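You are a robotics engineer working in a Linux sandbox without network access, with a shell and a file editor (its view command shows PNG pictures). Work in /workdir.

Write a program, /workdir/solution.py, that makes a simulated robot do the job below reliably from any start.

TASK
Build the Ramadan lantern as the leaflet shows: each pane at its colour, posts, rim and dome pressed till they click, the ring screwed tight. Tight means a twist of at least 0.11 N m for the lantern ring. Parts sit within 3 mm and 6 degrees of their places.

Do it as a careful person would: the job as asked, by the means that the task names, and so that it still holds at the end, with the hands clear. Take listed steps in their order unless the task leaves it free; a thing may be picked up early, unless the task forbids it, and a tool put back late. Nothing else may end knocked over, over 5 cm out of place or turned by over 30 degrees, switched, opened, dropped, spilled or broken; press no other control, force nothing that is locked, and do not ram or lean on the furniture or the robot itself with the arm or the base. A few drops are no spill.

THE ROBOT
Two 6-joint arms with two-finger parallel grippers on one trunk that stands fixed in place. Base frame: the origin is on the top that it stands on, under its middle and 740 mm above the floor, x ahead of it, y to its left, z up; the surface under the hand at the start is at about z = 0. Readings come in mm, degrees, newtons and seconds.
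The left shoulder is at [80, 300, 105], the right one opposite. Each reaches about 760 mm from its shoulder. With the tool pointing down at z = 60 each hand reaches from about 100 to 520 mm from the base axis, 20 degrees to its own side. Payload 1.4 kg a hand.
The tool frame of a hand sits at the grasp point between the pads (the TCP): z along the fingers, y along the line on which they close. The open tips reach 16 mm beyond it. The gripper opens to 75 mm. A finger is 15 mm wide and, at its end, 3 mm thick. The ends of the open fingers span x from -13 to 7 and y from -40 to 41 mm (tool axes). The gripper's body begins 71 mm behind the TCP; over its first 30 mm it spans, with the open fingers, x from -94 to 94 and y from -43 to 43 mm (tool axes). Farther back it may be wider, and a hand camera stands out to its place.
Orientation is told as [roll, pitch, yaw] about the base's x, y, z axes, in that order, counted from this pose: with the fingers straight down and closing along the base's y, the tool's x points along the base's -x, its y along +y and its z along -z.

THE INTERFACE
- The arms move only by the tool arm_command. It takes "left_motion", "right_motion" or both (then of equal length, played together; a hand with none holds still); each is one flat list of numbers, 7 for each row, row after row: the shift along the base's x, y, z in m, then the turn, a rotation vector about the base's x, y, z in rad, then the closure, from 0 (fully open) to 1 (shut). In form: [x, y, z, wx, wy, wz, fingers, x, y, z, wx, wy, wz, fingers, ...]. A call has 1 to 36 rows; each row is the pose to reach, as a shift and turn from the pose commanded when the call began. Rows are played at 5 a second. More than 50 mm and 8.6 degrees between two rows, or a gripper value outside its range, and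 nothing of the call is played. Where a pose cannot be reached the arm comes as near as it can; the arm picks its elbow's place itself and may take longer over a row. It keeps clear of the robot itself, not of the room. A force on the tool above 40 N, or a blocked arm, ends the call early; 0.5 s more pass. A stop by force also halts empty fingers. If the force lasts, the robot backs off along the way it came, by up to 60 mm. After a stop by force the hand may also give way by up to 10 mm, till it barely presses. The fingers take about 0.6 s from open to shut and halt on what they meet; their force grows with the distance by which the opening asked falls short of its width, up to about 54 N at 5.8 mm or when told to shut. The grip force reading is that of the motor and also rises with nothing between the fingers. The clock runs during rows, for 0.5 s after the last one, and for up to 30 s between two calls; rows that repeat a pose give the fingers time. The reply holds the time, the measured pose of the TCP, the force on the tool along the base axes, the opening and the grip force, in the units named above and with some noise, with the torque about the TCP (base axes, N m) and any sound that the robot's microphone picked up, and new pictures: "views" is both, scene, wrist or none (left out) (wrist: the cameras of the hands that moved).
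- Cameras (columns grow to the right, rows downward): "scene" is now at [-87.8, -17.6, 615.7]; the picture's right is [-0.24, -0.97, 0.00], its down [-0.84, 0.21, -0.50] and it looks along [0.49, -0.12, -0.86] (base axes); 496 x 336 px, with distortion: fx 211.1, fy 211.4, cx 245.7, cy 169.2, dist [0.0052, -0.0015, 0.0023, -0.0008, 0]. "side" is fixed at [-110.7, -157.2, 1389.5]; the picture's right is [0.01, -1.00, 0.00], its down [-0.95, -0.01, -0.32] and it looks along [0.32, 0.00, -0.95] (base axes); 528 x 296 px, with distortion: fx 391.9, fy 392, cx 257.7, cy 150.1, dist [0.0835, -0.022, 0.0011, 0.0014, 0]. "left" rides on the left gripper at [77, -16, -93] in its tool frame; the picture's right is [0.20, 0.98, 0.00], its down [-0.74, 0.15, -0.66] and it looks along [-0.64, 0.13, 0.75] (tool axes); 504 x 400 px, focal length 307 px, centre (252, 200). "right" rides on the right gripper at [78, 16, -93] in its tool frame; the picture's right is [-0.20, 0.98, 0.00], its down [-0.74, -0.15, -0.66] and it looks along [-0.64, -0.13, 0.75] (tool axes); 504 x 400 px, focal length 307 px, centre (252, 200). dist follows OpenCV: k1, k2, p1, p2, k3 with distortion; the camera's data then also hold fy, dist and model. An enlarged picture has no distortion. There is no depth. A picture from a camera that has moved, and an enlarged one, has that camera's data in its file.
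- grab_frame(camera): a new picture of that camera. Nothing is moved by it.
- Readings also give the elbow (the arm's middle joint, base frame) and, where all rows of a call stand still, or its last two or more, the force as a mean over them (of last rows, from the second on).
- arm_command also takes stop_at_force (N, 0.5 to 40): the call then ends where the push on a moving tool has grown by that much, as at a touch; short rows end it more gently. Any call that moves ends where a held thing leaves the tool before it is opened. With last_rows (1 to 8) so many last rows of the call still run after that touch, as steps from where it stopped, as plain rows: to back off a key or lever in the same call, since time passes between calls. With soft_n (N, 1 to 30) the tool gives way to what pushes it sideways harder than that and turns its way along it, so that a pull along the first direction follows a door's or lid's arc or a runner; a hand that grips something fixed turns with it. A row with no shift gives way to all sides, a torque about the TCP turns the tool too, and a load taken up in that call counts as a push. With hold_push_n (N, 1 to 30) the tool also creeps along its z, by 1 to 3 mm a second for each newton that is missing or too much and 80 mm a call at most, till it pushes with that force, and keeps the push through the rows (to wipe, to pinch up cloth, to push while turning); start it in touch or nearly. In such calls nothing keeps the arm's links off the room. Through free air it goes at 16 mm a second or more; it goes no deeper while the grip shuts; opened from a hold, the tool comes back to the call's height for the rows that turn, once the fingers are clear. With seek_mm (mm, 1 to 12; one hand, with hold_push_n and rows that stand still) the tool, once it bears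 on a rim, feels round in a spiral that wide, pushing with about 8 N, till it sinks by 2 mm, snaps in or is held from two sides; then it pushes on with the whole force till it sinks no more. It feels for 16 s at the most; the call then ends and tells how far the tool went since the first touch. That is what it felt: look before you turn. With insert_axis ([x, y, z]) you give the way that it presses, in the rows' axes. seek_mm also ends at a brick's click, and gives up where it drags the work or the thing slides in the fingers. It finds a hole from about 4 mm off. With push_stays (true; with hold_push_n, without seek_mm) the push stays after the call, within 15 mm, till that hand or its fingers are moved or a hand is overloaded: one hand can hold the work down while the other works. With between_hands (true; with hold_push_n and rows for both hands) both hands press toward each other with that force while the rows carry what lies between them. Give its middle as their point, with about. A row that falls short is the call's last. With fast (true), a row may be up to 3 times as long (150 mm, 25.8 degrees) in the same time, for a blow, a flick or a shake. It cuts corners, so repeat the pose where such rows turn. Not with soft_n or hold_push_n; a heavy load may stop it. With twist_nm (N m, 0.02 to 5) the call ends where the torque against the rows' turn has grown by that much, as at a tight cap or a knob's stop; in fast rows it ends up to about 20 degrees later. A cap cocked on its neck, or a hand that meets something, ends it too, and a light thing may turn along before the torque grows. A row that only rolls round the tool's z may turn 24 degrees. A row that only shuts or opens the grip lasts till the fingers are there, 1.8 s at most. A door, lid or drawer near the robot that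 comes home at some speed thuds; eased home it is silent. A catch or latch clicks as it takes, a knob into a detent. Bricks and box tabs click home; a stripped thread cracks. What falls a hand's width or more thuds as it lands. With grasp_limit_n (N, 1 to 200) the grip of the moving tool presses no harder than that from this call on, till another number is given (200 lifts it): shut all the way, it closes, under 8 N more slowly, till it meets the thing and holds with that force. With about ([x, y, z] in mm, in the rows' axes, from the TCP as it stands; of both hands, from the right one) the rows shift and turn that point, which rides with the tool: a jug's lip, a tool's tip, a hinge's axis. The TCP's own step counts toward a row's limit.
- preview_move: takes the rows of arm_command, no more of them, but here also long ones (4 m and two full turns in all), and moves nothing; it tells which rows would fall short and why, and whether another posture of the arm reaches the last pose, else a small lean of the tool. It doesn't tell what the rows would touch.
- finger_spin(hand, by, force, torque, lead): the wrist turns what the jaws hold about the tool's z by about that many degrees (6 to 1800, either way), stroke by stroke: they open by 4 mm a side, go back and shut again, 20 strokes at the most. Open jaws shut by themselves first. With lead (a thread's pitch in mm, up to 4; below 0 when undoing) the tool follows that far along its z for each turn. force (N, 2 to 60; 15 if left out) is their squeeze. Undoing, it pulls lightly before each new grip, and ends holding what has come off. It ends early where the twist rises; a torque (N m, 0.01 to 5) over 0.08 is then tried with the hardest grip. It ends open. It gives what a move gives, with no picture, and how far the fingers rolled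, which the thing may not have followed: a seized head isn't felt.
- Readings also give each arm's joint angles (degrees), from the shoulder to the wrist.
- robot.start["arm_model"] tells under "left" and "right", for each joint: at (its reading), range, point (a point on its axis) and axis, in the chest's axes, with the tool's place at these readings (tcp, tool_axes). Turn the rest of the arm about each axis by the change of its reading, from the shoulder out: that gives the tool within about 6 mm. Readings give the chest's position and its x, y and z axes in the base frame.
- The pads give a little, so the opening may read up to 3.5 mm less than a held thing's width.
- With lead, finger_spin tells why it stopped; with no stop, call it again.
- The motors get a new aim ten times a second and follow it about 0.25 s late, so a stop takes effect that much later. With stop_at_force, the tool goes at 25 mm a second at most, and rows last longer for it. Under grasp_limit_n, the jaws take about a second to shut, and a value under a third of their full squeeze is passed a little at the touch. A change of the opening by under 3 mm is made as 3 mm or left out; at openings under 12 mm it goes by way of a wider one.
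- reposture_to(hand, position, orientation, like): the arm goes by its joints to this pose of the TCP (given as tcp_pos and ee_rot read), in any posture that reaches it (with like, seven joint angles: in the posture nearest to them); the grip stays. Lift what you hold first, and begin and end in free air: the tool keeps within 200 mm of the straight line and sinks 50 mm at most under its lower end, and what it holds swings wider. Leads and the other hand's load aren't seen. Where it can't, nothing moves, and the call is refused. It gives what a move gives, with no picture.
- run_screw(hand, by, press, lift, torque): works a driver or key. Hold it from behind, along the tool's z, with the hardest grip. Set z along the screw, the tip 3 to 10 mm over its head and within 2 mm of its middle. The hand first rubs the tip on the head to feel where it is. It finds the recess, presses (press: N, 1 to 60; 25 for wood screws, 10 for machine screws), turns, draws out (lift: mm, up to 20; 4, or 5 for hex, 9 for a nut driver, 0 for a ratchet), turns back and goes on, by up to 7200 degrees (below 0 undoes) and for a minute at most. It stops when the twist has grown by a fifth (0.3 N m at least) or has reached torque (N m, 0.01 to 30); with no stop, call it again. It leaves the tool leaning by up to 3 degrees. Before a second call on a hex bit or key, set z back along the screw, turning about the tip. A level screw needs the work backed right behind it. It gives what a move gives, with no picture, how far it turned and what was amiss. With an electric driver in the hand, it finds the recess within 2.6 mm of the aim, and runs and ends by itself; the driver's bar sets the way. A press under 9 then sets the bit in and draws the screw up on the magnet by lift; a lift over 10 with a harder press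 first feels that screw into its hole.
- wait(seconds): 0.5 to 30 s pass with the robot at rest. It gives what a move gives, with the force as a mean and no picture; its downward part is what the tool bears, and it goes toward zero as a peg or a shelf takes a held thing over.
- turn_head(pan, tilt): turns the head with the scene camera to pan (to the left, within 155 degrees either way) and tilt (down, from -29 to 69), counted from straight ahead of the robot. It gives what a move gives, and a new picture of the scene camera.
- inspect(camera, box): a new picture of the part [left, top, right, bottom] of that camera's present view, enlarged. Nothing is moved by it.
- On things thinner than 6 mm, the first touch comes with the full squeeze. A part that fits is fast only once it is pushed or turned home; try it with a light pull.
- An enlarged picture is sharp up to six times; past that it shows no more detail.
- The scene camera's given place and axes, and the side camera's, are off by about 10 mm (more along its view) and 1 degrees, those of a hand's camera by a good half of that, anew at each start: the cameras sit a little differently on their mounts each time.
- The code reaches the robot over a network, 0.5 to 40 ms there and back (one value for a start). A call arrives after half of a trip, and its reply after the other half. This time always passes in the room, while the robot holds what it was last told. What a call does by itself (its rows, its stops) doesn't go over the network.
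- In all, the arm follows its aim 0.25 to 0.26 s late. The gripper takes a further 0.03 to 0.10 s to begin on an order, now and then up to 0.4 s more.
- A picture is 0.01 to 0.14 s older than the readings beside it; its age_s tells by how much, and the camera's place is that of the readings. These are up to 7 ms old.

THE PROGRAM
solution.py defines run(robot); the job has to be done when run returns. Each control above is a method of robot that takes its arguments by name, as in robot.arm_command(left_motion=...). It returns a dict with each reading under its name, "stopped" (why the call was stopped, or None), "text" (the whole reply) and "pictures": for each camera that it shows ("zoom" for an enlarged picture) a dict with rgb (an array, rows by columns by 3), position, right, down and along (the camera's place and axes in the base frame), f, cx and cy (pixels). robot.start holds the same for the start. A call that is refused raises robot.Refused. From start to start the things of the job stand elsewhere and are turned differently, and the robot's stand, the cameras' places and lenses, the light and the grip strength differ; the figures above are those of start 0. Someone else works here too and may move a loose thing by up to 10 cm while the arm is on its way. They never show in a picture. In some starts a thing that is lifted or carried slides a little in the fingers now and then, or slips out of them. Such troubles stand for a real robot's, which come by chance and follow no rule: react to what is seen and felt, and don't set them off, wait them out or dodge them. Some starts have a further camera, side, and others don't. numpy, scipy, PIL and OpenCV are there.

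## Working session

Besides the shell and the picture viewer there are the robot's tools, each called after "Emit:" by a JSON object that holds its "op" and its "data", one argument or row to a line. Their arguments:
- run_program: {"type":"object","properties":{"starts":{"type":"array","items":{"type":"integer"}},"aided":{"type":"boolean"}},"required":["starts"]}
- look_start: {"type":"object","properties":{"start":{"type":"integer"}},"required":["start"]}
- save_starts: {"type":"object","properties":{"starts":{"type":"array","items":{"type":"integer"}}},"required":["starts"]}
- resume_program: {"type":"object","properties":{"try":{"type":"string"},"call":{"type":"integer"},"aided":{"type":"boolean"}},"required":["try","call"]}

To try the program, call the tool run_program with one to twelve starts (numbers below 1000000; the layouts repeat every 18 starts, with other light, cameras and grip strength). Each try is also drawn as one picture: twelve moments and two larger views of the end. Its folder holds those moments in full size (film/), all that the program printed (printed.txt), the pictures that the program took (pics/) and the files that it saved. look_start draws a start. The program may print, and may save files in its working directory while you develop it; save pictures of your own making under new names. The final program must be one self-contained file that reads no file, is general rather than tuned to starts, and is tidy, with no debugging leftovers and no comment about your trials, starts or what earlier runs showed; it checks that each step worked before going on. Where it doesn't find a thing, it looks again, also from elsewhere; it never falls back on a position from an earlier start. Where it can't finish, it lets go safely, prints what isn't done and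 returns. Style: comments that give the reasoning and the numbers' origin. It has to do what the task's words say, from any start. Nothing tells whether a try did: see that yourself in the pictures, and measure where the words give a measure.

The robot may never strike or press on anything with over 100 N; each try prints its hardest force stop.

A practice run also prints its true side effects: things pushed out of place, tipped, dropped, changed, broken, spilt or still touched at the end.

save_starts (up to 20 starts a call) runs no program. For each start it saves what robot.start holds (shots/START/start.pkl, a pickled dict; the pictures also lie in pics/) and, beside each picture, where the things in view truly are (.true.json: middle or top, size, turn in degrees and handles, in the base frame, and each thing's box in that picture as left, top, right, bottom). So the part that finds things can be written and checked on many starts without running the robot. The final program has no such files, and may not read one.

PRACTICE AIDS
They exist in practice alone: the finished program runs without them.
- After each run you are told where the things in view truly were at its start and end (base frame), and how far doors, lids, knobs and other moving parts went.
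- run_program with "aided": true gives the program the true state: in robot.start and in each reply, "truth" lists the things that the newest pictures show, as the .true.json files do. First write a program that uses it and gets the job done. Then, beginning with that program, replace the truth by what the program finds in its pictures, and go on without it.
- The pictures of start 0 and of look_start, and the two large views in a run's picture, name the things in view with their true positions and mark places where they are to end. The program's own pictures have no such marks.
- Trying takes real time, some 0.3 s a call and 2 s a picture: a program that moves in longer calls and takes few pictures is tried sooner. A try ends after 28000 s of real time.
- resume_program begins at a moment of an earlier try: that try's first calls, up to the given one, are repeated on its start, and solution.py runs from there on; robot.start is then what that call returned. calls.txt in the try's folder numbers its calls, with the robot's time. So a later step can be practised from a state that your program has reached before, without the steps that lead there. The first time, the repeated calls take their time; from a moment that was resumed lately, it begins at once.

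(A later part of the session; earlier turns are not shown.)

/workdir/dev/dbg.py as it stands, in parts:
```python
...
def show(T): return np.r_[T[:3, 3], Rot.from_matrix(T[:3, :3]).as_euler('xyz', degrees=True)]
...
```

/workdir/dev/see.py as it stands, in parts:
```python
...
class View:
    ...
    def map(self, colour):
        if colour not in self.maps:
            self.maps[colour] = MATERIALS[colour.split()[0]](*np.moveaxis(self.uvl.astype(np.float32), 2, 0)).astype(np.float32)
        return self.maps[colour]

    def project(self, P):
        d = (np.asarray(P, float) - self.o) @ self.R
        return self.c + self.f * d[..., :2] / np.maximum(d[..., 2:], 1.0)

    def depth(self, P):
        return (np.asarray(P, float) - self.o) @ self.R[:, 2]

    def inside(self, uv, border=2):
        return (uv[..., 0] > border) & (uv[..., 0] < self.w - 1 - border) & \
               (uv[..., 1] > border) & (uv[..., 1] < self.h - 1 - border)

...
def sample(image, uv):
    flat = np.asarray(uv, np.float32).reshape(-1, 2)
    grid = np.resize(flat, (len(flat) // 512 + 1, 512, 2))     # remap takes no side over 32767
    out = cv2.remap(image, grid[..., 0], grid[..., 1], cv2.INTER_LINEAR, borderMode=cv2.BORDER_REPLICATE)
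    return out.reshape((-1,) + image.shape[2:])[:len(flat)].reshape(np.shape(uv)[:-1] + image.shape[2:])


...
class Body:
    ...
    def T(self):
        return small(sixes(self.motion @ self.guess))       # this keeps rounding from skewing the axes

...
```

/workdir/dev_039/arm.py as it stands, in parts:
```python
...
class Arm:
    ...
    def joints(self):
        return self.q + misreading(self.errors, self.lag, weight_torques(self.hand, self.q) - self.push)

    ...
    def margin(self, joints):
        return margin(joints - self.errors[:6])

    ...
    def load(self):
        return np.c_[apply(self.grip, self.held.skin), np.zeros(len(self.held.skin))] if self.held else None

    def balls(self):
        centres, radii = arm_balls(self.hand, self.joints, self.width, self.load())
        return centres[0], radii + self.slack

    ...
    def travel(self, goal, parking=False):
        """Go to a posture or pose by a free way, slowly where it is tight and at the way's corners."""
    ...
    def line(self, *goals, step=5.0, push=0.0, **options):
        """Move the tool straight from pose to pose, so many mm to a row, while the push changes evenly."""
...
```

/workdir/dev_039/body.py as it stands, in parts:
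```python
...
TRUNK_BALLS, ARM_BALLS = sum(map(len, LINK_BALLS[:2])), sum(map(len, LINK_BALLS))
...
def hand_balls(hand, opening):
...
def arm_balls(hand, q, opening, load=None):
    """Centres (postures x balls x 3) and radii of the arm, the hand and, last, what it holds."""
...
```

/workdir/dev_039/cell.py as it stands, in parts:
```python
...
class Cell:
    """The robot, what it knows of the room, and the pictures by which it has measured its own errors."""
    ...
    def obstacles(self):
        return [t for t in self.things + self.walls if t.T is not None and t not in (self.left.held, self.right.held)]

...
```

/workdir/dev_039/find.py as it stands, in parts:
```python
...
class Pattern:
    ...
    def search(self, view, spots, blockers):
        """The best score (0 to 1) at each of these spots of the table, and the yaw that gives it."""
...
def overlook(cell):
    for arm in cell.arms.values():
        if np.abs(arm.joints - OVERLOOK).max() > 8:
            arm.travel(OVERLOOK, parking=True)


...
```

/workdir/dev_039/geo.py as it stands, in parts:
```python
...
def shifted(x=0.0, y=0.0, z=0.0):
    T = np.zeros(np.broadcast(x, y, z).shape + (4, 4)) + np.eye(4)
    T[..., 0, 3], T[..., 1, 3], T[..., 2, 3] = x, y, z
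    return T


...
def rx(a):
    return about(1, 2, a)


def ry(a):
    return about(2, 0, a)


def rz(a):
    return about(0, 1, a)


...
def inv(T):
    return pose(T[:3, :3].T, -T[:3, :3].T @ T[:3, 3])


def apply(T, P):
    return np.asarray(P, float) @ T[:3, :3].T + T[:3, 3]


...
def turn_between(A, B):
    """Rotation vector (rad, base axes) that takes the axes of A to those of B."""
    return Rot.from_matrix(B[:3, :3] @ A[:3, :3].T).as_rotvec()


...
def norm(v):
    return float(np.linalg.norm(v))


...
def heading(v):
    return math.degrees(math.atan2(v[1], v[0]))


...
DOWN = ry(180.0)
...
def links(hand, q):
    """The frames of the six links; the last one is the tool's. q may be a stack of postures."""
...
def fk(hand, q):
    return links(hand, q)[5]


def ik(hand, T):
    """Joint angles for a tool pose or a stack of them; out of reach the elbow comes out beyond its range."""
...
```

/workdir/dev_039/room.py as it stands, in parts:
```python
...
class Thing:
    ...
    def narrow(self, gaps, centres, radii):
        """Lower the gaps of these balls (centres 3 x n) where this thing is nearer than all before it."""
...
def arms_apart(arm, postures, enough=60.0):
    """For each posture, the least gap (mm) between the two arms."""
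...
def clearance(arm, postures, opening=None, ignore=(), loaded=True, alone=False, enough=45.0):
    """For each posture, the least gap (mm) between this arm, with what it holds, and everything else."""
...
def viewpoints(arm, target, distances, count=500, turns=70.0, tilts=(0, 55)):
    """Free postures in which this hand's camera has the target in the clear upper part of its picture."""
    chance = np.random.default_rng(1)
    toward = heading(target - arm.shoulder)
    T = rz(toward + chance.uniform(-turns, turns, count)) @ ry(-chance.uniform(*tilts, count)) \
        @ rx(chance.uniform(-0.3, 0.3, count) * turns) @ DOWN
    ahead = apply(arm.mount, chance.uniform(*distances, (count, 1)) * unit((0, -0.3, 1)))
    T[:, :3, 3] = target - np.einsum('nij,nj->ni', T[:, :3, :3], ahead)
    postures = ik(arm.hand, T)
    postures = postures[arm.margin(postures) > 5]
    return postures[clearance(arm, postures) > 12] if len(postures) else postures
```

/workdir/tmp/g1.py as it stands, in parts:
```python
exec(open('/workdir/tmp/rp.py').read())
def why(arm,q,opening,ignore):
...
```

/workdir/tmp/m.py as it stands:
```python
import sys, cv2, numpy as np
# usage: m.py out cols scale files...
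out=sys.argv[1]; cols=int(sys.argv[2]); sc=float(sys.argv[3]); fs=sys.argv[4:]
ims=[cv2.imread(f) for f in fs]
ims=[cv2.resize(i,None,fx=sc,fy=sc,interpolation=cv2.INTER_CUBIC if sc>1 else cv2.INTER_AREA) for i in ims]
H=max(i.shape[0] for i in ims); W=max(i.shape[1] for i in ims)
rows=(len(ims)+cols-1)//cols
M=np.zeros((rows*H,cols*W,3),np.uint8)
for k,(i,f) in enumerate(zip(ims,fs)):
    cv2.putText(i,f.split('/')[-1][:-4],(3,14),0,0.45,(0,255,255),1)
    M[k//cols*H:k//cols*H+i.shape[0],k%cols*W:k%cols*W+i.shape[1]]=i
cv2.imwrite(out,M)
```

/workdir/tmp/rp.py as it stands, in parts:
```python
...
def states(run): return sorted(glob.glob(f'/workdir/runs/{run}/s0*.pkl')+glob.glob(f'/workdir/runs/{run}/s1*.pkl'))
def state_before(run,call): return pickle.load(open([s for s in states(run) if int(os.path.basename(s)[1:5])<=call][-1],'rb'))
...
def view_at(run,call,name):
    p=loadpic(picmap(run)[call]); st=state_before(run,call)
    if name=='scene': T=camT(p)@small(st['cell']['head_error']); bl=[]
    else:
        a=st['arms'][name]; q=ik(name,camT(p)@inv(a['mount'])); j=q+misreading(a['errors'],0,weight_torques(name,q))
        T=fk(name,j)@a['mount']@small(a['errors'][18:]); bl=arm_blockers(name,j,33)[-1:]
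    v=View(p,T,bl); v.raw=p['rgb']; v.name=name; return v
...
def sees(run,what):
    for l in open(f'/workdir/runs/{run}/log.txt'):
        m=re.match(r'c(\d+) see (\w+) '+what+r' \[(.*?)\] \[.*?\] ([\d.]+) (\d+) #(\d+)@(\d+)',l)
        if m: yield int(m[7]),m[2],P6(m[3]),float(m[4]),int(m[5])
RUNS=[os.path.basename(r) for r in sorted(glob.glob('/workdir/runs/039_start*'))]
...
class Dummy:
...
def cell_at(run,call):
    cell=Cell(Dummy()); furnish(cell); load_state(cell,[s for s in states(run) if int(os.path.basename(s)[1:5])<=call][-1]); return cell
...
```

```bash
cd /workdir; grep -E "^c7[0-9] " runs/039_start42/log.txt | grep -v "see scene" | cut -c1-420 | tail -8; grep -l preview dev/*.py; grep -rh "preview" runs/*/calls.txt | wc -l; sed -n 95,163p dev/geo.py
```

```text
c73 see right rim [238.6 83.5 -4 0.4 0.5 50.] [-1 0.7 -4.5 0.6 0.7 0.5] 0.85 224 #29@73
c75 see right rim [239.2 83.3 -4.4 0.4 0.5 49.7] [0.24 -0.51 -0.37 0.03 -0.01 -0.27] 0.82 243 #30@75
c76 at grasp [0.49 0.52 0.07 -0.1 0.08 -0.06] 
c77 closed 2.30 53.20 
c78 lifted 2.30 
c79   TEXT ['right hand out of reach, approached as far as the arm can: row 7 (row 7: the arm would meet the other arm; short by 3.0 mm and 0.0 degrees)'] 
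c79 TROUBLE rim the right arm fell short: out of reach follow:925 < travel:948 < put_down:1843 < shift:1861 < guarded:2343 
c79 ===== shift rim 1 122.00 
0
def level(T):
    """The same place and heading, flat on the table."""
    return shifted(*T[:2, 3]) @ rz(heading(T[:, 0]))


def angle(a, b):
    return math.degrees(math.acos(np.clip(unit(a) @ unit(b), -1, 1)))


def ramp(x, lo, hi):
    return np.clip((x - lo) / (hi - lo), 0, 1)


# ---------------------------------------------------------------- the arms' kinematics
# Lengths and ranges are those of robot.start["arm_model"]. The angles are counted so that both arms
# share one chain: turn, shoulder, elbow, wrist pitch, wrist lean (0 in mid range) and roll.

SIDE = {'left': 1.0, 'right': -1.0}
LIMITS = np.array([[-148, 148], [-88, 118], [20, 175], [-88, 88], [-88, 88], [-118, 118.0]])
DOWN = ry(180.0)
WRIST = np.array([-44.0, 0.0, -166.3])
UPPER, FORE, FORE_RISE, DROP = 264.0, 245.0, 60.0, 74.0


def links(hand, q):
    """The frames of the six links; the last one is the tool's. q may be a stack of postures."""
    q = np.asarray(q, float)
    a = shifted(60, 300 * SIDE[hand], 105) @ rz(q[..., 0])
    b = a @ shifted(20) @ ry(q[..., 1])
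    c = b @ shifted(z=UPPER) @ ry(q[..., 2])
    d = c @ shifted(-FORE_RISE, 0, FORE) @ ry(q[..., 3])
    e = d @ shifted(z=DROP) @ DOWN @ rx(q[..., 4])
    return a, b, c, d, e, e @ rz(q[..., 5]) @ DOWN @ shifted(*-WRIST)


def fk(hand, q):
    return links(hand, q)[5]


def ik(hand, T):
    """Joint angles for a tool pose or a stack of them; out of reach the elbow comes out beyond its range."""
    w = T[..., :3, 3] + T[..., :3, :3] @ WRIST - [60, 300 * SIDE[hand], 105]
    q1 = np.degrees(np.arctan2(w[..., 1], w[..., 0]))
    M = rz(-q1) @ T @ DOWN
    pitch = np.arctan2(M[..., 0, 2], M[..., 2, 2])
    r = np.hypot(w[..., 0], w[..., 1]) - 20 + DROP * np.sin(pitch)
    h = w[..., 2] + DROP * np.cos(pitch)
    fore = math.hypot(FORE, FORE_RISE)
    bend = np.arccos(np.clip((r * r + h * h - UPPER ** 2 - fore ** 2) / (2 * UPPER * fore), -1, 1))
    q2 = np.arctan2(r, h) - np.arctan2(fore * np.sin(bend), UPPER + fore * np.cos(bend))
    q3 = bend + math.atan2(FORE_RISE, FORE)
    rest = [q2, q3, math.pi + pitch - q2 - q3, np.arcsin(np.clip(-M[..., 1, 2], -1, 1)),
            np.arctan2(M[..., 1, 0], M[..., 1, 1])]
    return np.stack([q1] + [np.degrees(a) for a in rest], -1)


def margin(q):
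    return np.minimum(q - LIMITS[:, 0], LIMITS[:, 1] - q).min(-1)


def jacobian(hand, q):
    """Shift of the TCP (mm) and turn of the tool (rad) for one radian of each joint."""
    frames = links(hand, q)
    tcp = frames[5][:3, 3]
    axes = [frames[0][:3, 2]] + [f[:3, 1] for f in frames[1:4]] + [frames[4][:3, 0], frames[4][:3, 2]]
    points = [f[:3, 3] for f in frames[:5]] + [frames[4][:3, 3]]
    return np.array([np.r_[np.cross(a, tcp - p), a] for a, p in zip(axes, points)]).T
```

```bash
cd /workdir; cat b.sh; cat > dev/t22.py <<'EOF'
def main(cell):
    import re
    rng = np.random.default_rng(1); out = []
    def preview(arm, path, kind):
        rows = fk(arm.hand, path)
        motion = [float(x) for T in rows for x in (*(T[:3, 3] - arm.aim[:3, 3]) / 1000, *turn_between(arm.aim, T), 0.5)]
        try: text = cell.robot.preview_move(**{arm.hand + '_motion': motion})['text']
        except cell.robot.Refused as e: text = 'REFUSED ' + str(e)
        out.append(dict(kind=kind, hand=arm.hand, path=path, other=arm.other.q.copy(), text=text))
    for arm in cell.arms.values():
        arm.line(shifted(z=20) @ arm.T @ ry(-6))
    overlook(cell)
    arm = cell.right
    while len(out) < 120:
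        b = rng.uniform(-100, 100); R = rz(b + rng.uniform(-90, 90)) @ ry(-rng.uniform(-20, 50)) @ rx(rng.uniform(-20, 20)) @ DOWN; z = rng.uniform(10, 160)
        q = ik(arm.hand, np.array([shifted(*(arm.shoulder + apply(rz(b), (r, 0, z)))) @ R for r in np.linspace(240, 40, 28)]))
        ok = np.cumprod(margin(q) > 1).sum()
        if ok > 12: preview(arm, np.vstack([np.linspace(ik(arm.hand, arm.aim), q[0], 9)[1:], q[:ok]]), 'self')
    for k in range(4):
        cell.left.travel(shifted(*[(300, 60, 250), (230, 0, 220), (260, 120, 300), (230, 300, 240)][k]) @ rz([-45, -60, -40, 0][k]) @ ry(-[30, 45, 60, 25][k]) @ DOWN, parking=True)
        n = len(out) + 30
        while len(out) < n:
            c = cell.left.balls()[0]; p = c[rng.integers(8, ARM_BALLS) if rng.random() < .4 else rng.integers(ARM_BALLS, len(c))] + rng.normal(0, 40, 3)
            q = ik('right', shifted(*p) @ rz(heading(p - arm.shoulder) + rng.uniform(-60, 60)) @ ry(-rng.uniform(10, 75)) @ DOWN)
            q0 = ik(arm.hand, arm.aim); mid = q.copy(); mid[0] -= 45
            if margin(q) > 1: preview(arm, np.vstack([np.linspace(q0, mid, 7)[1:], np.linspace(mid, q, 31)[1:]]), 'other')
    pickle.dump(out, open('preview.pkl', 'wb')); print(out[0]['text'][:600]); print(out[-40]['text'][:600])
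EOF
./b.sh t22
```

```text
#!/bin/sh
cd /workdir; ./build.sh geo.py see.py body.py parts.py room.py arm.py cell.py find.py skills.py steps.py dbg.py ${1:+$1.py}
```

Emit:
{"op": "run_program", "data": {
  "starts": [12],
  "aided": true
}}

```text
start 12: the program ran to its end; ended at 29 s after 249 calls; force stops 0; side effects: none; picture: runs/040_start12/film.png
truly, at the start (base frame, mm): lantern base middle [335.0, -110.0, 19.0], turned -87.0 degrees; lantern candle middle [337.0, 400.0, 29.0], turned -149.0 degrees; red pane middle [461.0, 346.0, 56.0], turned 10.0 degrees; green pane middle [475.0, 268.0, 56.0], turned 10.0 degrees; blue pane middle [488.0, 189.0, 56.0], turned 10.0 degrees; red pane middle [468.0, 307.0, 56.0], turned 10.0 degrees; green pane middle [481.0, 228.0, 56.0], turned 10.0 degrees; blue pane middle [495.0, 149.0, 56.0], turned 10.0 degrees; lantern crown middle [174.0, -211.0, 6.0], turned -109.0 degrees; lantern post middle [452.0, 92.0, 54.0], turned -92.0 degrees; lantern post middle [451.0, 52.0, 54.0], turned -92.0 degrees; lantern post middle [449.0, 12.0, 54.0], turned -92.0 degrees; lantern post middle [448.0, -28.0, 54.0], turned -92.0 degrees; lantern post middle [447.0, -68.0, 54.0], turned -92.0 degrees; lantern post middle [445.0, -108.0, 54.0], turned -92.0 degrees; lantern rim middle [295.0, 138.0, 8.0], turned 111.0 degrees
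truly, at the end (base frame, mm): lantern base middle [335.0, -110.0, 19.0], turned -87.0 degrees; lantern candle middle [337.0, 400.0, 29.0], turned -149.0 degrees; red pane middle [461.0, 346.0, 56.0], turned 10.0 degrees; green pane middle [475.0, 268.0, 56.0], turned 10.0 degrees; blue pane middle [488.0, 189.0, 56.0], turned 10.0 degrees; red pane middle [468.0, 307.0, 56.0], turned 10.0 degrees; green pane middle [481.0, 228.0, 56.0], turned 10.0 degrees; blue pane middle [495.0, 149.0, 56.0], turned 10.0 degrees; lantern crown middle [174.0, -211.0, 6.0], turned -109.0 degrees; lantern post middle [452.0, 92.0, 54.0], turned -92.0 degrees; lantern post middle [451.0, 52.0, 54.0], turned -92.0 degrees; lantern post middle [449.0, 12.0, 54.0], turned -92.0 degrees; lantern post middle [448.0, -28.0, 54.0], turned -92.0 degrees; lantern post middle [447.0, -68.0, 54.0], turned -92.0 degrees; lantern post middle [445.0, -108.0, 54.0], turned -92.0 degrees; lantern rim middle [295.0, 138.0, 8.0], turned 111.0 degrees
right hand would fall short: row 28, 29, 30, 31, 32, 33, 34, 35, 36 (row 28: the arm would meet the robot's body; short by 6.0 mm and 0.0 degrees; no clear posture reaches the last pose from here)
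every row is in reach
BUILT
real 141 sim 28 calls 9 arm 45 pics 0
```

```bash
cd /workdir; cat > tmp/p1.py <<'EOF'
exec(open('/workdir/tmp/rp.py').read())
import collections
D=pickle.load(open('/workdir/runs/040_start12/preview.pkl','rb'))
cell=Cell(Dummy()); cell.floor=-500; cell.things=cell.things[:1]
for a in cell.arms.values(): a.errors[:]=0; a.slack=0; a.width=37.5
print(collections.Counter((d['kind'],re.sub(r'row \d+|[\d.]+|,','',d['text'].split(';')[0]).replace('  ','')[-50:]) for d in D))
S=[];O=[]
for d in D:
    m=re.search(r'\(row (\d+): (.*?);',d['text']); k=int(m[1])-1 if m else len(d['path'])
    cell.left.q=d['other']
    if d['kind']=='self':
        g=clearance(cell.right,d['path'],alone=True)
        S.append((g[:k].min(),g[k] if m else np.nan,k,m[2] if m else '',d['path'][min(k,len(g)-1)]))
    else:
        g=arms_apart(cell.right,d['path'],200.); O.append((g[:k].min() if k else np.nan,g[k] if m else np.nan,k,m[2] if m else ''))
print('self: gap at first refusal',np.sort([s[1] for s in S if s[3]]).round())
print('self: least gap of paths never refused',np.sort([s[0] for s in S if not s[3]]).round())
print('other: gap at first refusal',np.sort([s[1] for s in O if s[3]]).round())
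print('other: never',np.sort([s[0] for s in O if not s[3]]).round())
pickle.dump(S,open('/workdir/tmp/S.pkl','wb'))
EOF
python3 tmp/p1.py
```

```text
Counter({('other', 'every row is in reach'): 71, ('self', "fall short: (: the arm would meet the robot's body"): 52, ('self', " fall short:(: the arm would meet the robot's body"): 47, ('other', 'uld fall short:(: the arm would meet the other arm'): 28, ('self', 'every row is in reach'): 21, ('other', 'ld fall short: (: the arm would meet the other arm'): 21})
self: gap at first refusal [-62. -58. -50. -40. -39. -39. -38. -37. -35. -35. -34. -34. -33. -33. -32. -31. -31. -31. -31. -31. -31. -31. -30. -30. -30. -30. -29. -29. -29. -29. -28. -28. -27.
 -27. -27. -26. -26. -26. -26. -25. -25. -25. -24. -22. -21. -21. -19. -19. -18. -17. -16. -15. -14. -13. -12. -12. -11. -11. -11. -11. -11. -11. -10. -10. -10.  -9.
  -9.  -8.  -8.  -8.  -8.  -7.  -7.  -7.  -7.  -7.  -6.  -6.  -6.  -6.  -6.  -5.  -5.  -4.  -4.  -4.  -4.  -4.  -3.  -2.  -2.   1.   3.   4.  10.  13.  15.  22.  35.]
self: least gap of paths never refused [-29. -13. -13. -12. -11. -11. -11. -10.  -9.  -7.  -1.   1.   6.   7.   9.   9.  12.  19.  25.  31.  32.]
other: gap at first refusal [-49. -47. -46. -45. -44. -41. -40. -40. -40. -39. -38. -35. -35. -34. -33. -32. -32. -31. -30. -29. -28. -28. -28. -25. -25. -25. -24. -24. -23. -21. -20. -18. -17.
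 -16. -10. -10. -10.  -9.  -8.  -8.  -5.  -5.  -4.  -3.  -2.   1.  14.  18.  18.]
other: never [-42. -40. -38. -38. -38. -38. -38. -38. -37. -37. -37. -37. -36. -36. -36. -36. -35. -35. -35. -33. -32. -30. -28. -28. -27. -27. -27. -26. -25. -23. -22. -20. -20.
 -19. -18. -18. -16. -14. -14.  -8.  -8.  -4.  -3.  -2.   0.   2.   3.   4.   5.   5.   5.   5.   9.  12.  14.  14.  15.  17.  19.  19.  19.  29.  37.  38.  40.  41.
  50.  55.  57.  83.  92.]
```

```bash
cd /workdir; cat > tmp/p2.py <<'EOF'
exec(open('/workdir/tmp/rp.py').read())
from scipy.optimize import least_squares
D=pickle.load(open('/workdir/runs/040_start12/preview.pkl','rb'))
B=[];
for d in D:
    m=re.search(r'\(row (\d+): (.*?); short by ([\d.]+)',d['text']); k=int(m[1])-1 if m else len(d['path'])
    B.append((d['kind'],d['path'],k,d['other'],float(m[3]) if m else 0))
S=[b for b in B if b[0]=='self' and 8<b[2]<len(b[1])]
Q=np.array([b[1][b[2]] for b in S]); T=fk('right',Q)
sh=np.array([60,-300,0])
rows=[]
for q,t,b in zip(Q,T,S):
    L=links('right',q); c,r=arm_balls('right',q,37); c=c[0]; H=slice(ARM_BALLS,None)
    g=cdist(c[H],c[:TRUNK_BALLS])-r[H,None]-r[:TRUNK_BALLS]; i,j=np.unravel_index(g.argmin(),g.shape)
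    p=apply(inv(L[0]),t[:3,3]); rows.append((j,g.min(),*apply(inv(t),c[H][i]),*p,*q[1:],b[4]))
rows=np.array(rows); rows=rows[np.lexsort((rows[:,1],rows[:,0]))]
for r in rows[::2]: print(' '.join('%4.0f'%x for x in r))
EOF
python3 tmp/p2.py
```

```text
   0  -24   85   16 -102  164  -75  -71  -55  164   31  -30  -12    5
   0   11   85   16 -102  127   81  -92  -23  153   51   42   70    8
   1  -23   85   16 -102  171   29   -0  -58  147   48    7  -11    7
   1  -18    7  -38  -55   87  -31  -38  -53  147   72  -21  -43    9
   1  -17   85   16 -102  181    2  -31  -29  137   53    3    9    3
   1  -16    7  -38  -55   80  -28  -62  -36  148   69  -20  -44    7
   1  -16   85   16 -102  151   13  -91  -13  142   51   12   29    5
   1  -15   85   16 -102  194  -28  -35  -30  140   46   -9    3    5
   1  -15    4   22   -2   52  -17  -16  -19  136   84  -10  -17    8
   1  -14   85   16 -102  202  -22   -7  -48  146   40   -9   -7    8
   1  -12   85   16 -102  136   12  -57  -14  136   63   10   24    9
   1  -12   85   16 -102  100  -37  -80  -44  154   59  -23  -41    4
   1  -11   85   16 -102  149   23  -50  -16  134   62   12   16    6
   1  -11    7  -38  -55   70    3  -69  -14  143   70   -8  -37    7
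   1  -10   85   16 -102  210  -17  -53  -40  152   30   -4    7    5
   1   -7   -5  -26  -68   98   16  -71  -39  150   62   -3  -34   10
   1   -6    7   38  -55   98   18  -41  -33  141   72   18   53    5
   1   -4   85   16 -102   96  -25  -52  -18  139   70  -16  -30   10
   1   -1   85   16 -102  127  -23  -52  -43  148   60    3   45    6
   1    1   -5  -26  -68  109  -54  -82  -40  154   59  -32  -70    8
   1    3   85   16 -102  121  -15  -42  -39  144   64  -14  -38    5
   1    4    5  -21    4   82   42    3  -23  131   83   12  -11    4
   1    4    2  -24  -20   99    6   -0  -38  133   81  -11  -57    9
   1    5    3   22  -10   92    7   31  -53  131   85   16   64    8
   1    6    7  -38  -55  102   33  -48  -21  139   72   -1  -52    7
   1    6   -5   30  -44  104   23  -17  -29  134   86   22  102    7
   1    7   -5  -30  -44   90   56   10  -41  134   80    9  -46    4
   1    7   -5   34  -62  107   -4  -87  -20  146   66   14   85    9
   1    8    7   38  -55  119   49  -22  -39  140   76   31   90    8
   1    8   -5  -30  -44   79   92    2  -36  139   78   24  -38    3
   1    9   -5  -30  -44   95   48  -15  -24  134   81    3  -59    4
   1    9   -5   30  -44  106    9  -16  -27  133   85   18   92    6
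   1   10    7   38  -55  129   44  -28  -43  143   68   29   75    4
   1   11   -5  -26  -68  126  -27  -90  -39  155   57  -24  -83    6
   1   12   85   16 -102  105  -17  -66  -14  139   67    4   42    4
   1   13   -5  -35  -62  135   19  -72  -39  150   59   -8  -74    6
   1   19   -5  -34  -62  117  -95  -44  -29  146   72  -48 -112    4
   1   28   85   16 -102  134  -53  -47  -17  137   64   -9   37    4
   1   37  -42   34  -62  132   34  -88   -6  139   71   25  112    9
   2  -20   85   16 -102  114   43  -32  -29  139   67   15    0    8
   2  -19   85   16 -102  109  -35  -21  -21  133   73  -11    5    5
   2  -15   85   16 -102  129  -44   12  -40  133   69  -18   -9    7
   2  -13   85   16 -102  125   30  -59   -7  134   67   16   22    5
   2   11   85   16 -102  126   29  -56   -8  133   67    7  -12    5
   3  -16   85   16 -102   94  -31  -14  -26  134   77   -7   14    7
```

```bash
cd /workdir; cat > tmp/p3.py <<'EOF'
exec(open('/workdir/tmp/rp.py').read())
from scipy.optimize import least_squares
D=pickle.load(open('/workdir/runs/040_start12/preview.pkl','rb'))
B=[];
for d in D:
    m=re.search(r'\(row (\d+): (.*?); short by ([\d.]+)',d['text']); k=int(m[1])-1 if m else len(d['path'])
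    B.append((d['kind'],d['path'],k,d['other'],float(m[3]) if m else 0))
S=[b for b in B if b[0]=='self' and 8<b[2]<len(b[1])]
Q=np.array([b[1][b[2]]+(b[1][b[2]-1]-b[1][b[2]])*min(1,b[4]/7.4) for b in S]); L=links('right',Q)
c,r=arm_balls('right',Q,37); H=c[:,ARM_BALLS:]; rh=r[ARM_BALLS:]; hb=hand_balls('right',37)
def world(F,p): return F[:,:3,:3]@np.array(p,float)+F[:,:3,3]
def seg(P,a,b):
    t=np.clip(np.einsum('nij,nj->ni',P-a[:,None],b-a)/np.sum((b-a)**2,1)[:,None],0,1); return np.linalg.norm(P-a[:,None]-t[...,None]*(b-a)[:,None],axis=2)
def box(P,F,lo,hi):
    p=np.einsum('nji,nkj->nki',F[:,:3,:3],P-F[:,None,:3,3]); d=np.maximum(lo-p,p-hi); return np.linalg.norm(np.maximum(d,0),axis=2)+np.minimum(d.max(2),0)
fixed=np.repeat(shifted(60,-300,105)[None],len(Q),0)
def m1(x):
    R=rh+x[0]*(hb[:,0]>20)+x[1]*(hb[:,2]>-45)
    g=np.stack([seg(H,world(L[0],(x[7],0,-105)),world(L[0],(x[7],0,x[2])))-x[3]-R, seg(H,world(L[1],(0,0,0)),world(L[1],(0,0,264)))-x[4]-R, seg(H,world(L[1],(0,-x[5],0)),world(L[1],(0,x[5],0)))-x[6]-R])
    return g.min((0,2))
def m2(x):
    R=rh+x[0]*(hb[:,0]>20)+x[1]*(hb[:,2]>-45)
    g=np.stack([box(H,L[0],np.array([-40,-x[2],-105]),np.array([x[3],x[2],x[4]]))-x[5]-R, seg(H,world(L[1],(0,0,0)),world(L[1],(0,0,264)))-x[6]-R,box(H,fixed,np.array([-40,-x[7],-105]),np.array([x[8],x[7],-85]))-x[5]-R])
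    return g.min((0,2))
for f,x0 in ((m1,[-15,0,0,60,45,20,50,0]),(m2,[-15,0,46,42,28,15,50,50,50])):
    best=min((least_squares(lambda x:np.r_[f(x),0.05*(x-x0)],x0+np.random.default_rng(k).normal(0,8,len(x0)),loss='soft_l1',f_scale=3) for k in range(6)),key=lambda s:s.cost)
    e=f(best.x); print(f.__name__,best.x.round(1),e.std().round(1),np.sort(e).round()[[0,2,5,10,-11,-6,-3,-1]])
EOF
python3 tmp/p3.py
```

```text
m1 [-21.4  -2.6  -0.   59.7  51.2   0.2  64.6  -0.3] 11.3 [-24. -22. -18.  -9.   8.  25.  30.  42.]
m2 [-28.1  -9.6 -16.7  -2.   15.4  72.8  64.   65.   -0.1] 7.8 [-23. -22. -18. -14.   5.   7.   9.  14.]
```

```bash
cd /workdir; cat > tmp/g2.py <<'EOF'
exec(open('/workdir/tmp/rp.py').read())
cell=cell_at('039_start42',79)
for a in cell.arms.values(): print(a.hand,a.joints,show(a.T),a.errors[:6])
print(arms_apart(cell.right,cell.right.joints[None],200.))
for a in cell.arms.values(): a.errors[:18]=0
print(arms_apart(cell.right,cell.right.joints[None],200.))
for run,c in (('039_start40',506),('039_start40',520),('039_start43',234),('039_start46',157),('039_start53',154)):
    cell=cell_at(run,c); a=cell.left
    print(run,c,os.path.basename([s for s in states(run) if int(os.path.basename(s)[1:5])<=c][-1]),a.joints.round(),show(a.T).round(),a.width,a.held and a.held.name,[ (w.name,w.T[:2,3].round()) for w in cell.walls[1:3]])
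    cs,rs=arm_balls('left',a.joints,a.width,a.load()); cs=cs[0]; out=[]
    for t in cell.obstacles():
        g=np.full(len(cs),99.); t.narrow(g,cs.T.copy(),rs); out.append((round(g.min(),1),t.name,int(g.argmin()),cs[g.argmin()].round()))
    print('    ',[(float(a),b,c,d) for a,b,c,d in sorted(out,key=lambda o:o[0])[:3]])
EOF
python3 tmp/g2.py; for x in "40 506" "40 520" "43 234" "46 157" "53 154"; do set -- $x; grep -E "^c$2 " runs/039_start$1/log.txt | grep TROUBLE | sed 's/.*fell short//' | cut -c1-330; done
```

```text
left [  0.6  -22.62  62.36  79.47  -0.76  -0.55] [277.24 300.48 419.76 179.78  60.79 179.48] [-0.38  1.45 -2.18  0.3   1.65 -2.9 ]
right [ -0.33 -22.09  61.83  80.19   0.31   0.18] [ 277.51 -300.48  418.38  180.     60.08 -179.98] [-0.74  0.13 -0.66 -0.06 -0.07  3.74]
[200.]
[200.]
039_start40 506 s0498_red_pane.pkl [-49.  14.  83.  74. -24. -68.] [ 269.   11.  148. -179.   25.   61.] 14.1 None [('wall', array([558.,   0.])), ('wall', array([  0., 438.]))]
     [(13.8, 'blue pane', 16, array([261.,  14., 132.])), (32.1, 'green pane', 24, array([257.,   6., 136.])), (78.0, 'wall', 0, array([ 60., 300.,  45.]))]
039_start40 520 s0510_red_pane.pkl [-4. 15. 75. 76.  1.  3.] [409. 278. 176. 179.  14. 179.] 22.0 None [('wall', array([558.,   0.])), ('wall', array([  0., 438.]))]
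     [(60.6, 'wall', 13, array([457., 273., 358.])), (61.4, 'red pane', 23, array([417., 291., 163.])), (66.2, 'red pane', 23, array([417., 291., 163.]))]
039_start43 234 s0223_blue_pane.pkl [-59.  17.  79.  74. -24. -68.] [ 227.  -33.  147. -180.   26.   52.] 13.9 None [('wall', array([558.,   0.])), ('wall', array([  0., 428.]))]
     [(13.6, 'green pane', 15, array([233., -39., 132.])), (30.8, 'red pane', 24, array([214., -36., 136.])), (62.9, 'candle', 16, array([220., -29., 132.]))]
039_start46 157 s0135_candle.pkl [-14.  20.  82.  61.  -1. -40.] [459. 229. 124. 169.  15. 125.] 33.2 None [('wall', array([548.,   0.])), ('wall', array([  0., 480.]))]
     [(11.9, 'blue pane', 16, array([446., 221., 105.])), (19.3, 'wall', 108, array([522., 185., 205.])), (32.7, 'green pane', 16, array([446., 221., 105.]))]
039_start53 154 s0132_pane_rack.pkl [ -1.  -0. 103.  48.  -5. -20.] [412. 295. 142. 173.  29. 155.] 75.0 None [('wall', array([552.,   0.])), ('wall', array([  0., 432.]))]
     [(24.7, 'red pane', 15, array([429., 331., 131.])), (26.6, 'green pane', 24, array([409., 255., 128.])), (33.5, 'red pane', 15, array([429., 331., 131.]))]
: stopped in row 4 (left hand): the arm was blocked; the commanded pose is now the measured one follow:925 < line:968 < take:1491 < grab:1542 < fetch:1984 < set_pane:2005 < set_part:2240 
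: stopped in row 5 (left hand): the arm was blocked (forearm on something outside); the commanded pose is now the measured one follow:925 < line:968 < settle:975 < take:1497 < grab:1542 < fetch:1984 < set_pane:2005 
: stopped in row 4 (left hand): the arm was blocked; the commanded pose is now the measured one follow:925 < line:968 < settle:975 < take:1497 < grab:1542 < fetch:1984 < set_pane:2005 
: stopped in row 26 (left hand): the arm was blocked (forearm on something outside); the commanded pose is now the measured one follow:925 < travel:948 < take:1488 < grab:1542 < fetch:1984 < set_candle:1994 < set_part:2240 
: stopped in row 4 (left hand): the arm was blocked; the commanded pose is now the measured one follow:925 < line:968 < settle:975 < take:1497 < grab:1542 < fetch:1984 < set_candle:1994 
```

```bash
cd /workdir; for x in "40 498 521" "43 223 235" "46 150 158" "53 146 155"; do set -- $x; awk -v a=$2 -v b=$3 '{c=substr($1,2)+0} c>=a && c<=b' runs/039_start$1/log.txt | grep -E "grasp|TEXT|see left" | grep -v "TEXT \['stops\|TEXT \['hardest" | cut -c1-170; echo; done; python3 tmp/m.py tmp/a.png 2 1.2 runs/039_start40/pics/000_scene.png runs/039_start40/film/05*.png runs/039_start43/film/04*.png runs/039_start46/film/04*.png
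```

```text
c503 grasp red pane 43.49 left [-0.9 0 98.2 180 20 180.] [-3 21.3 83.5 55.8 3.5 6.6] 
c505 see left red pane [462.9 284.9 4.7 2.4 0.5 4.] [-3.6 -0.3 -2.4 1.4 0.1 -0.4] 0.97 101 #222@505
c506   TEXT ['the left forearm leant on something, up to 13 N', 'stops so far: 1', 'stopped in row 4 (left hand): the arm was blocked; the commanded pose is now the measu
c508 see left pane rack [469.5 225.4 -1.6 -1.3 -0.9 -175.9] [1.6 0.3 -2.6 -0.3 -0.6 -0.3] 0.74 254 #223@508
c510 see left red pane [462.6 284.7 4.7 -2.2 -0.9 -176.7] [2.8 0.3 -0.2 -0.9 0 -0.8] 0.62 50 #224@510
c515 grasp red pane 43.50 left [-0.9 0 98.2 180 20 180.] [-3.9 21.4 83.9 56 4.4 6.] 
c517 see left red pane [464.2 285.8 4.7 2.3 0.9 4.] [1.71 1.04 0.03 0.1 0.05 0.68] 0.93 99 #230@517
c518   TEXT ['the left forearm leant on something, up to 11 N', 'stops so far: 1'] 
c519 see left red pane [463 285.8 3.1 2.4 1 4.2] [-1.18 -0.02 -1.65 0.04 0.06 0.25] 0.97 120 #231@519
c520   TEXT ['the left forearm leant on something, up to 16 N', 'stops so far: 2', 'stopped in row 5 (left hand): the arm was blocked (forearm on something outside); the 

c228 grasp blue pane 43.60 left [-0.1 0 98.2 180 15 180.] [-21.4 30.5 71.1 65.9 6.1 21.1] 
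c230 see left blue pane [452 152.9 0.6 2.7 2.2 2.8] [4 2.3 1.2 1.6 1.1 2.3] 0.67 66 #104@230
c231   TEXT ['the left forearm leant on something, up to 6 N'] 
c232 see left blue pane [454.2 152.6 1.4 2.7 1.1 2.6] [2.2 -0.4 0.9 -0 -1.1 -0.1] 0.74 82 #105@232
c233   TEXT ['the left forearm leant on something, up to 15 N'] 
c234   TEXT ['the left forearm leant on something, up to 22 N', 'stops so far: 1', 'stopped in row 4 (left hand): the arm was blocked; the commanded pose is now the measu

c154 grasp candle 30.42 left [0.6 -2.8 51.7 159.7 9.4 176.5] [-16.3 26.5 91.1 40.3 -2.5 -70.7] 
c156 see left candle [504.6 209.8 -2.5 0.7 0.1 19.3] [-7.2 8.2 -2.5 0.7 0.1 -0.] 0.74 75 #65@156
c156 grasp candle 29.10 left [2 2.7 51.5 -160 0 -180.] [-5.3 24.6 95 40.8 -1.2 84.7] 
c157   TEXT ['the left forearm leant on something, up to 19 N', 'stops so far: 1', 'stopped in row 26 (left hand): the arm was blocked (forearm on something outside); the
c158   TEXT ['the left forearm leant on something, up to 8 N', 'stops so far: 1'] 

c146 see left pane rack [413.7 245.1 -3 1.4 1.4 3.3] [0.5 2.6 -3 1.4 1.4 0.7] 0.47 198 #55@146
c146 grasp candle 33.04 left [2 3.4 51.3 -155 0 -180.] [3.6 21.2 100.8 33.5 -3 81.2] 
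c148 see left candle [510 274 2 0.9 -0.1 24.4] [-2.9 0.4 0.4 -0.1 0.1 -0.] 0.57 71 #56@148
c148 grasp candle 32.73 left [2 2.7 51.5 -160 0 -180.] [3.2 24.2 94.5 41.7 -2.2 81.3] 
c150 see left candle [511.9 271.3 -0.5 1.4 -0.1 84.3] [-2.5 -2.2 -2.4 1 0.8 -0.] 0.80 113 #57@150
c151   TEXT ['the left forearm leant on something, up to 21 N'] 
c152 see left candle [511.3 270.1 -2.4 1.7 0.3 84.3] [-1.23 0.36 -1.96 0.29 0.4 -0.01] 0.67 143 #58@152
c153   TEXT ['the left forearm leant on something, up to 28 N'] 
c154   TEXT ['the left forearm leant on something, up to 27 N', 'stops so far: 1', 'stopped in row 4 (left hand): the arm was blocked; the commanded pose is now the measu
```

View /workdir/tmp/a.png

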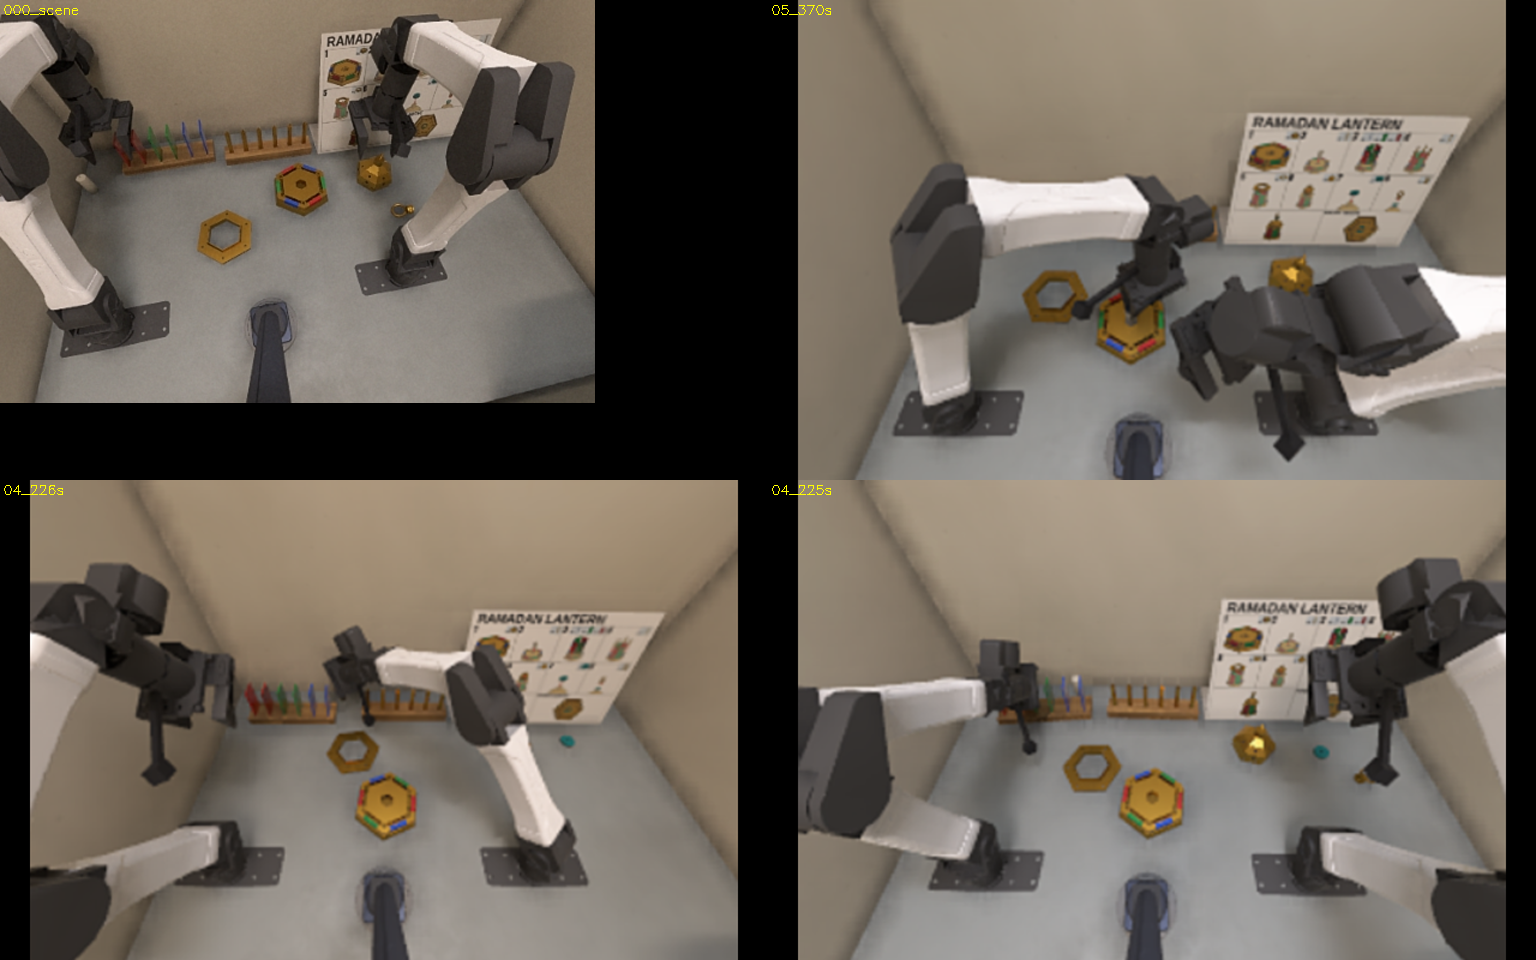

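```bash
cd /workdir; cat > tmp/g3.py <<'EOF'
exec(open('/workdir/tmp/rp.py').read())
for run in RUNS:
    L=open(f'/workdir/runs/{run}/log.txt').read().split('\n'); cur=None; out=[]
    for l in L:
        m=re.match(r'c(\d+) grasp (.*?) [\d.-]+ (left|right) \[.*?\] \[(.*?)\]',l)
        if m: cur=[int(m[1]),m[2],m[3],np.array(m[4].split(),float),0]
        m=re.search(r'(left|right) (\w+) leant on something, up to (\d+)',l)
        if m:
            if cur: cur[4]=max(cur[4],int(m[3]))
            else: print(run,l[:90])
        if cur and (' closed ' in l or 'TROUBLE' in l): out.append(cur); cur=None
    if not out: continue
    w=state_before(run,out[-1][0])['walls']; R=[]
    for c,n,h,q,f in out:
        cs,rs=arm_balls(h,q,30); cs=cs[0][:ARM_BALLS]; rs=rs[:ARM_BALLS]; R.append(((cs[:,0]+rs).max(),f,links(h,q)[3][2,3],q[1:4].sum()))
    R=np.array(R); R=R[np.argsort(-R[:,0])][:6]
    print(run,'wall',w[1][2][0,3],' '.join('%.0f%s(%.0f)'%(r[0],'!%d'%r[1] if r[1] else '',r[3]) for r in R))
EOF
python3 tmp/g3.py
```

```text
039_start36 wall 556.0 522(160) 517(157) 514(146) 511(152) 507(156) 505(152)
039_start37 wall 546.0 528(165) 518(162) 518(161) 518(161) 516(161) 514(172)
039_start39 c324   TEXT ['the left forearm leant on something, up to 9 N'] 
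039_start39 c325   TEXT ['the left forearm leant on something, up to 9 N'] 
039_start39 c364   TEXT ['the left forearm leant on something, up to 5 N'] 
039_start39 wall 552.0 534(165) 534!10(165) 531!12(166) 524(163) 520(166) 519(162)
039_start40 c538   TEXT ['the left forearm leant on something, up to 6 N', 'stops so far: 2'] 
039_start40 wall 558.0 536(176) 535(161) 535!13(161) 534!16(161) 532!15(161) 526(158)
039_start41 wall 568.0 454(170)
039_start42 wall 556.0 340(170)
039_start43 wall 558.0 537(167) 535(166) 534!22(168) 532(166) 520(163) 518(160)
039_start45 wall 566.0 360(170)
039_start46 c134   TEXT ['the left forearm leant on something, up to 9 N'] 
039_start46 c158   TEXT ['the left forearm leant on something, up to 8 N', 'stops so far: 1'] 
039_start46 c175   TEXT ['the left forearm leant on something, up to 32 N', 'hardest press of base, tr
039_start46 c176   TEXT ['the left forearm leant on something, up to 27 N', 'hardest press of base, tr
039_start46 c206   TEXT ['the left forearm leant on something, up to 34 N', 'hardest press of base, tr
039_start46 c207   TEXT ['the left forearm leant on something, up to 34 N', 'hardest press of base, tr
039_start46 c208   TEXT ['the left forearm leant on something, up to 5 N', 'hardest press of base, tru
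039_start46 c237   TEXT ['the left forearm leant on something, up to 34 N', 'hardest press of base, tr
039_start46 c238   TEXT ['the left forearm leant on something, up to 31 N', 'hardest press of base, tr
039_start46 wall 548.0 540!36(161) 539!37(160) 538!19(160) 538!34(160) 538!9(163) 525(165)
039_start49 wall 506.0 478(166) 476(152) 468(160) 468(161) 462(148) 460(166)
039_start51 c150   TEXT ['the left forearm leant on something, up to 13 N'] 
039_start51 c162   TEXT ['the left forearm leant on something, up to 12 N'] 
039_start51 c174   TEXT ['the left forearm leant on something, up to 10 N'] 
039_start51 wall 552.0 542!14(161) 542!10(161) 542!17(161) 537(160) 531(156) 514(160)
039_start53 wall 552.0 539!28(160) 533(165) 526(156) 516(160) 514(160) 512(160)
```

```bash
cd /workdir; cat > tmp/w1.py <<'EOF'
exec(open('/workdir/tmp/rp.py').read())
def prof(v,outward,offsets):
    line = offsets[:, None, None] * outward + np.arange(-800, 800, 4)[:, None] * np.cross(Z, outward)
    table, wall, beyond = (sample(v.map(colour), v.project(line + d * outward+Z*h)) for colour, d,h in (('table', -4,0), ('wall', 0,4), ('wall', 0,12)))
    shown = v.inside(v.project(line)) & (line[..., 0] > 0)&(v.depth(line)>50)
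    return np.sum(table * np.minimum(wall, beyond) * shown, 1)
for run in RUNS:
    S=[x for w in ('candle','pane rack','post rack') for x in sees(run,w) if x[1]!='scene'][:8]
    if not S: continue
    w=state_before(run,S[-1][0])['walls']; out=[[],[]]
    for c,cam,*_ in S:
        v=view_at(run,c,cam)
        for k,(way,o) in enumerate(((X,w[1][2][0,3]),(Y,w[2][2][1,3]))):
            off=np.arange(o-35,o+25,1.); p=prof(v,way,off)
            if p.max()>5: out[k].append(int(np.sum(off*(p>0.8*p.max()))/np.sum(p>0.8*p.max())))
    print(run,w[1][2][0,3],out[0],'|',w[2][2][1,3].round(),out[1])
EOF
python3 tmp/w1.py
```

```text
039_start36 556.0 [557, 553, 553, 557, 563] | 426.0 []
039_start37 546.0 [539] | 428.0 []
039_start39 552.0 [] | 690.0 []
039_start40 558.0 [542, 539, 539] | 438.0 [446, 444, 445, 447, 447]
039_start43 558.0 [541, 547, 543, 538, 548, 549, 555, 570] | 428.0 []
039_start46 548.0 [533, 529] | 480.0 []
039_start49 506.0 [495] | 480.0 []
039_start51 552.0 [535, 539, 535, 537] | 482.0 []
039_start53 552.0 [535, 535, 533, 542, 536, 536, 541] | 432.0 []
```

```bash
cd /workdir; cat > tmp/w2.py <<'EOF'
exec(open('/workdir/tmp/rp.py').read())
for run in RUNS:
    tr=eval(open(f'/workdir/runs/{run}/truth.txt').readline().split(' ',1)[1])
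    s=run[-2:]
    for name,key in (('pane rack','pane'),('post rack','post')):
        t=np.array([x[1] for x in tr if x[0].endswith(key)])
        if len(t)<6: continue
        t=t.mean(0); st=[pickle.load(open(f,'rb')) for f in states(run) if 'candle' in f][:1]
        if not st: continue
        h=[x for x in st[0]['things'] if x['name']==name][0]['home']
        W=[x for x in sees(run,name) if x[1]!='scene'][:1]
        s+=' | %s head %s'%(key,(h[:2,3]-t[:2]).round())+''.join(' %s %s %.2f'%(x[1][0],(x[2][:3,3]-t*[1,1,0]).round(),x[3]) for x in W)
    print(s)
EOF
python3 tmp/w2.py; grep -h calibrated runs/039_start{40,46,53}/log.txt | cut -c1-260
```

```text
36 | pane head [10. -3.] l [ 8. -1. -2.] 0.59 | post head [ 7. -4.] r [ 8. -6.  2.] 0.94
37 | pane head [ 1. -2.] l [-4. -2. -1.] 0.66 | post head [-3. -4.] r [-4. -7. -2.] 0.95
39 | pane head [-5.  9.] l [-7. 14. -1.] 0.84 | post head [1. 8.] l [ 1. 10. -0.] 0.95
40 | pane head [ 4. 18.] l [-7. 21.  1.] 0.62 | post head [11. 16.] l [ 4. 20. -1.] 0.96
41
42
43 | pane head [ 6. -1.] l [-1.  3. -4.] 0.56 | post head [ 6. -2.] r [ 4. -6. -0.] 0.93
45
46 | pane head [-3.  3.] l [-13.  11.  -6.] 0.73 | post head [-1.  2.] r [-1. -2. -3.] 0.97
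49 | pane head [6. 2.] l [ 1.  9. -2.] 0.64 | post head [9. 1.] l [ 7.  8. -2.] 0.96
51 | pane head [-2.  4.] l [-6.  7. -0.] 0.80 | post head [3. 4.] r [4. 3. 3.] 0.94
53 | pane head [-0.  5.] l [-4.  6. -2.] 0.62 | post head [3. 3.] r [2. 0. 1.] 0.96
c40 calibrated [0.3 1.6 2.4 2.7 3.2 2 2.1 2.6 3 7.7 4.3 2.3 3.2] [-0.4 -11 -1.8 0.7 0.1 -2.] [2.2 -0.3 -0.2 1.8 1.1 -1.1] [-0.5 0.5 -1.2 -2.5 3.2 -0.7] 
c127 calibrated [1.4 3.3 2.5 3.3 3.9 4 3.8 2.8 3.7 7.2 5 3.6 6.4 1.2 3.1 6.4 15.3 4.4 2.5 5 15 6.2] [-0.4 -11.1 -4.2 0.6 0 -1.9] [1.93 -0.91 0.44 1.97 1.15 -0.82] [0.4 -0.1 -0.9 -2.3 2.9 -1.4] 
c40 calibrated [0.2 2.4 2.7 2.5 3.9 3 3.2 3.4 1.4 3.3 4.8 3.3 3.6] [-1.4 -3.2 4.4 -0.1 -0.2 -1.] [1.4 0.7 0.3 2.3 -1.2 -6.] [-0.6 0.6 -0.4 1.6 0.7 2.3] 
c105 calibrated [1.7 2.7 2.6 6.4 4.5 6.5 5.2 3.8 3.6 5.7 5.1 4.9 5 1.8 2.2 4.2 12.7 9.8 3.1 6.2 8.2 5.4] [0 -3.9 2.9 -0.3 -0.5 -1.2] [1.6 0.8 0.6 2.6 -1.5 -6.] [-0.6 0.4 -0.5 1.3 0.9 2.7] 
c40 calibrated [0.2 2.1 3.1 4.5 2.8 5 3.3 3 2 2.8 3.3 4.2 2.1] [-1.8 4.5 9.8 0.3 0.6 0.2] [1.05 -0.19 -0.29 1.46 -0.7 1.48] [0.05 0.24 -0.71 0.01 -0.39 -0.42] 
c122 calibrated [1 2.7 4.1 4.7 4.6 5.9 3.8 5 4.2 2.5 4.3 4.8 4.1 1.6 2 3 8.8 7 4.9 4.1 7.8 5.5] [-1.3 5.5 9.3 0.3 0.6 0.3] [1.12 0.45 -1.21 1.65 -0.85 1.39] [0.06 -0.01 -0.83 -0.17 -0.42 -0.47] 
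```

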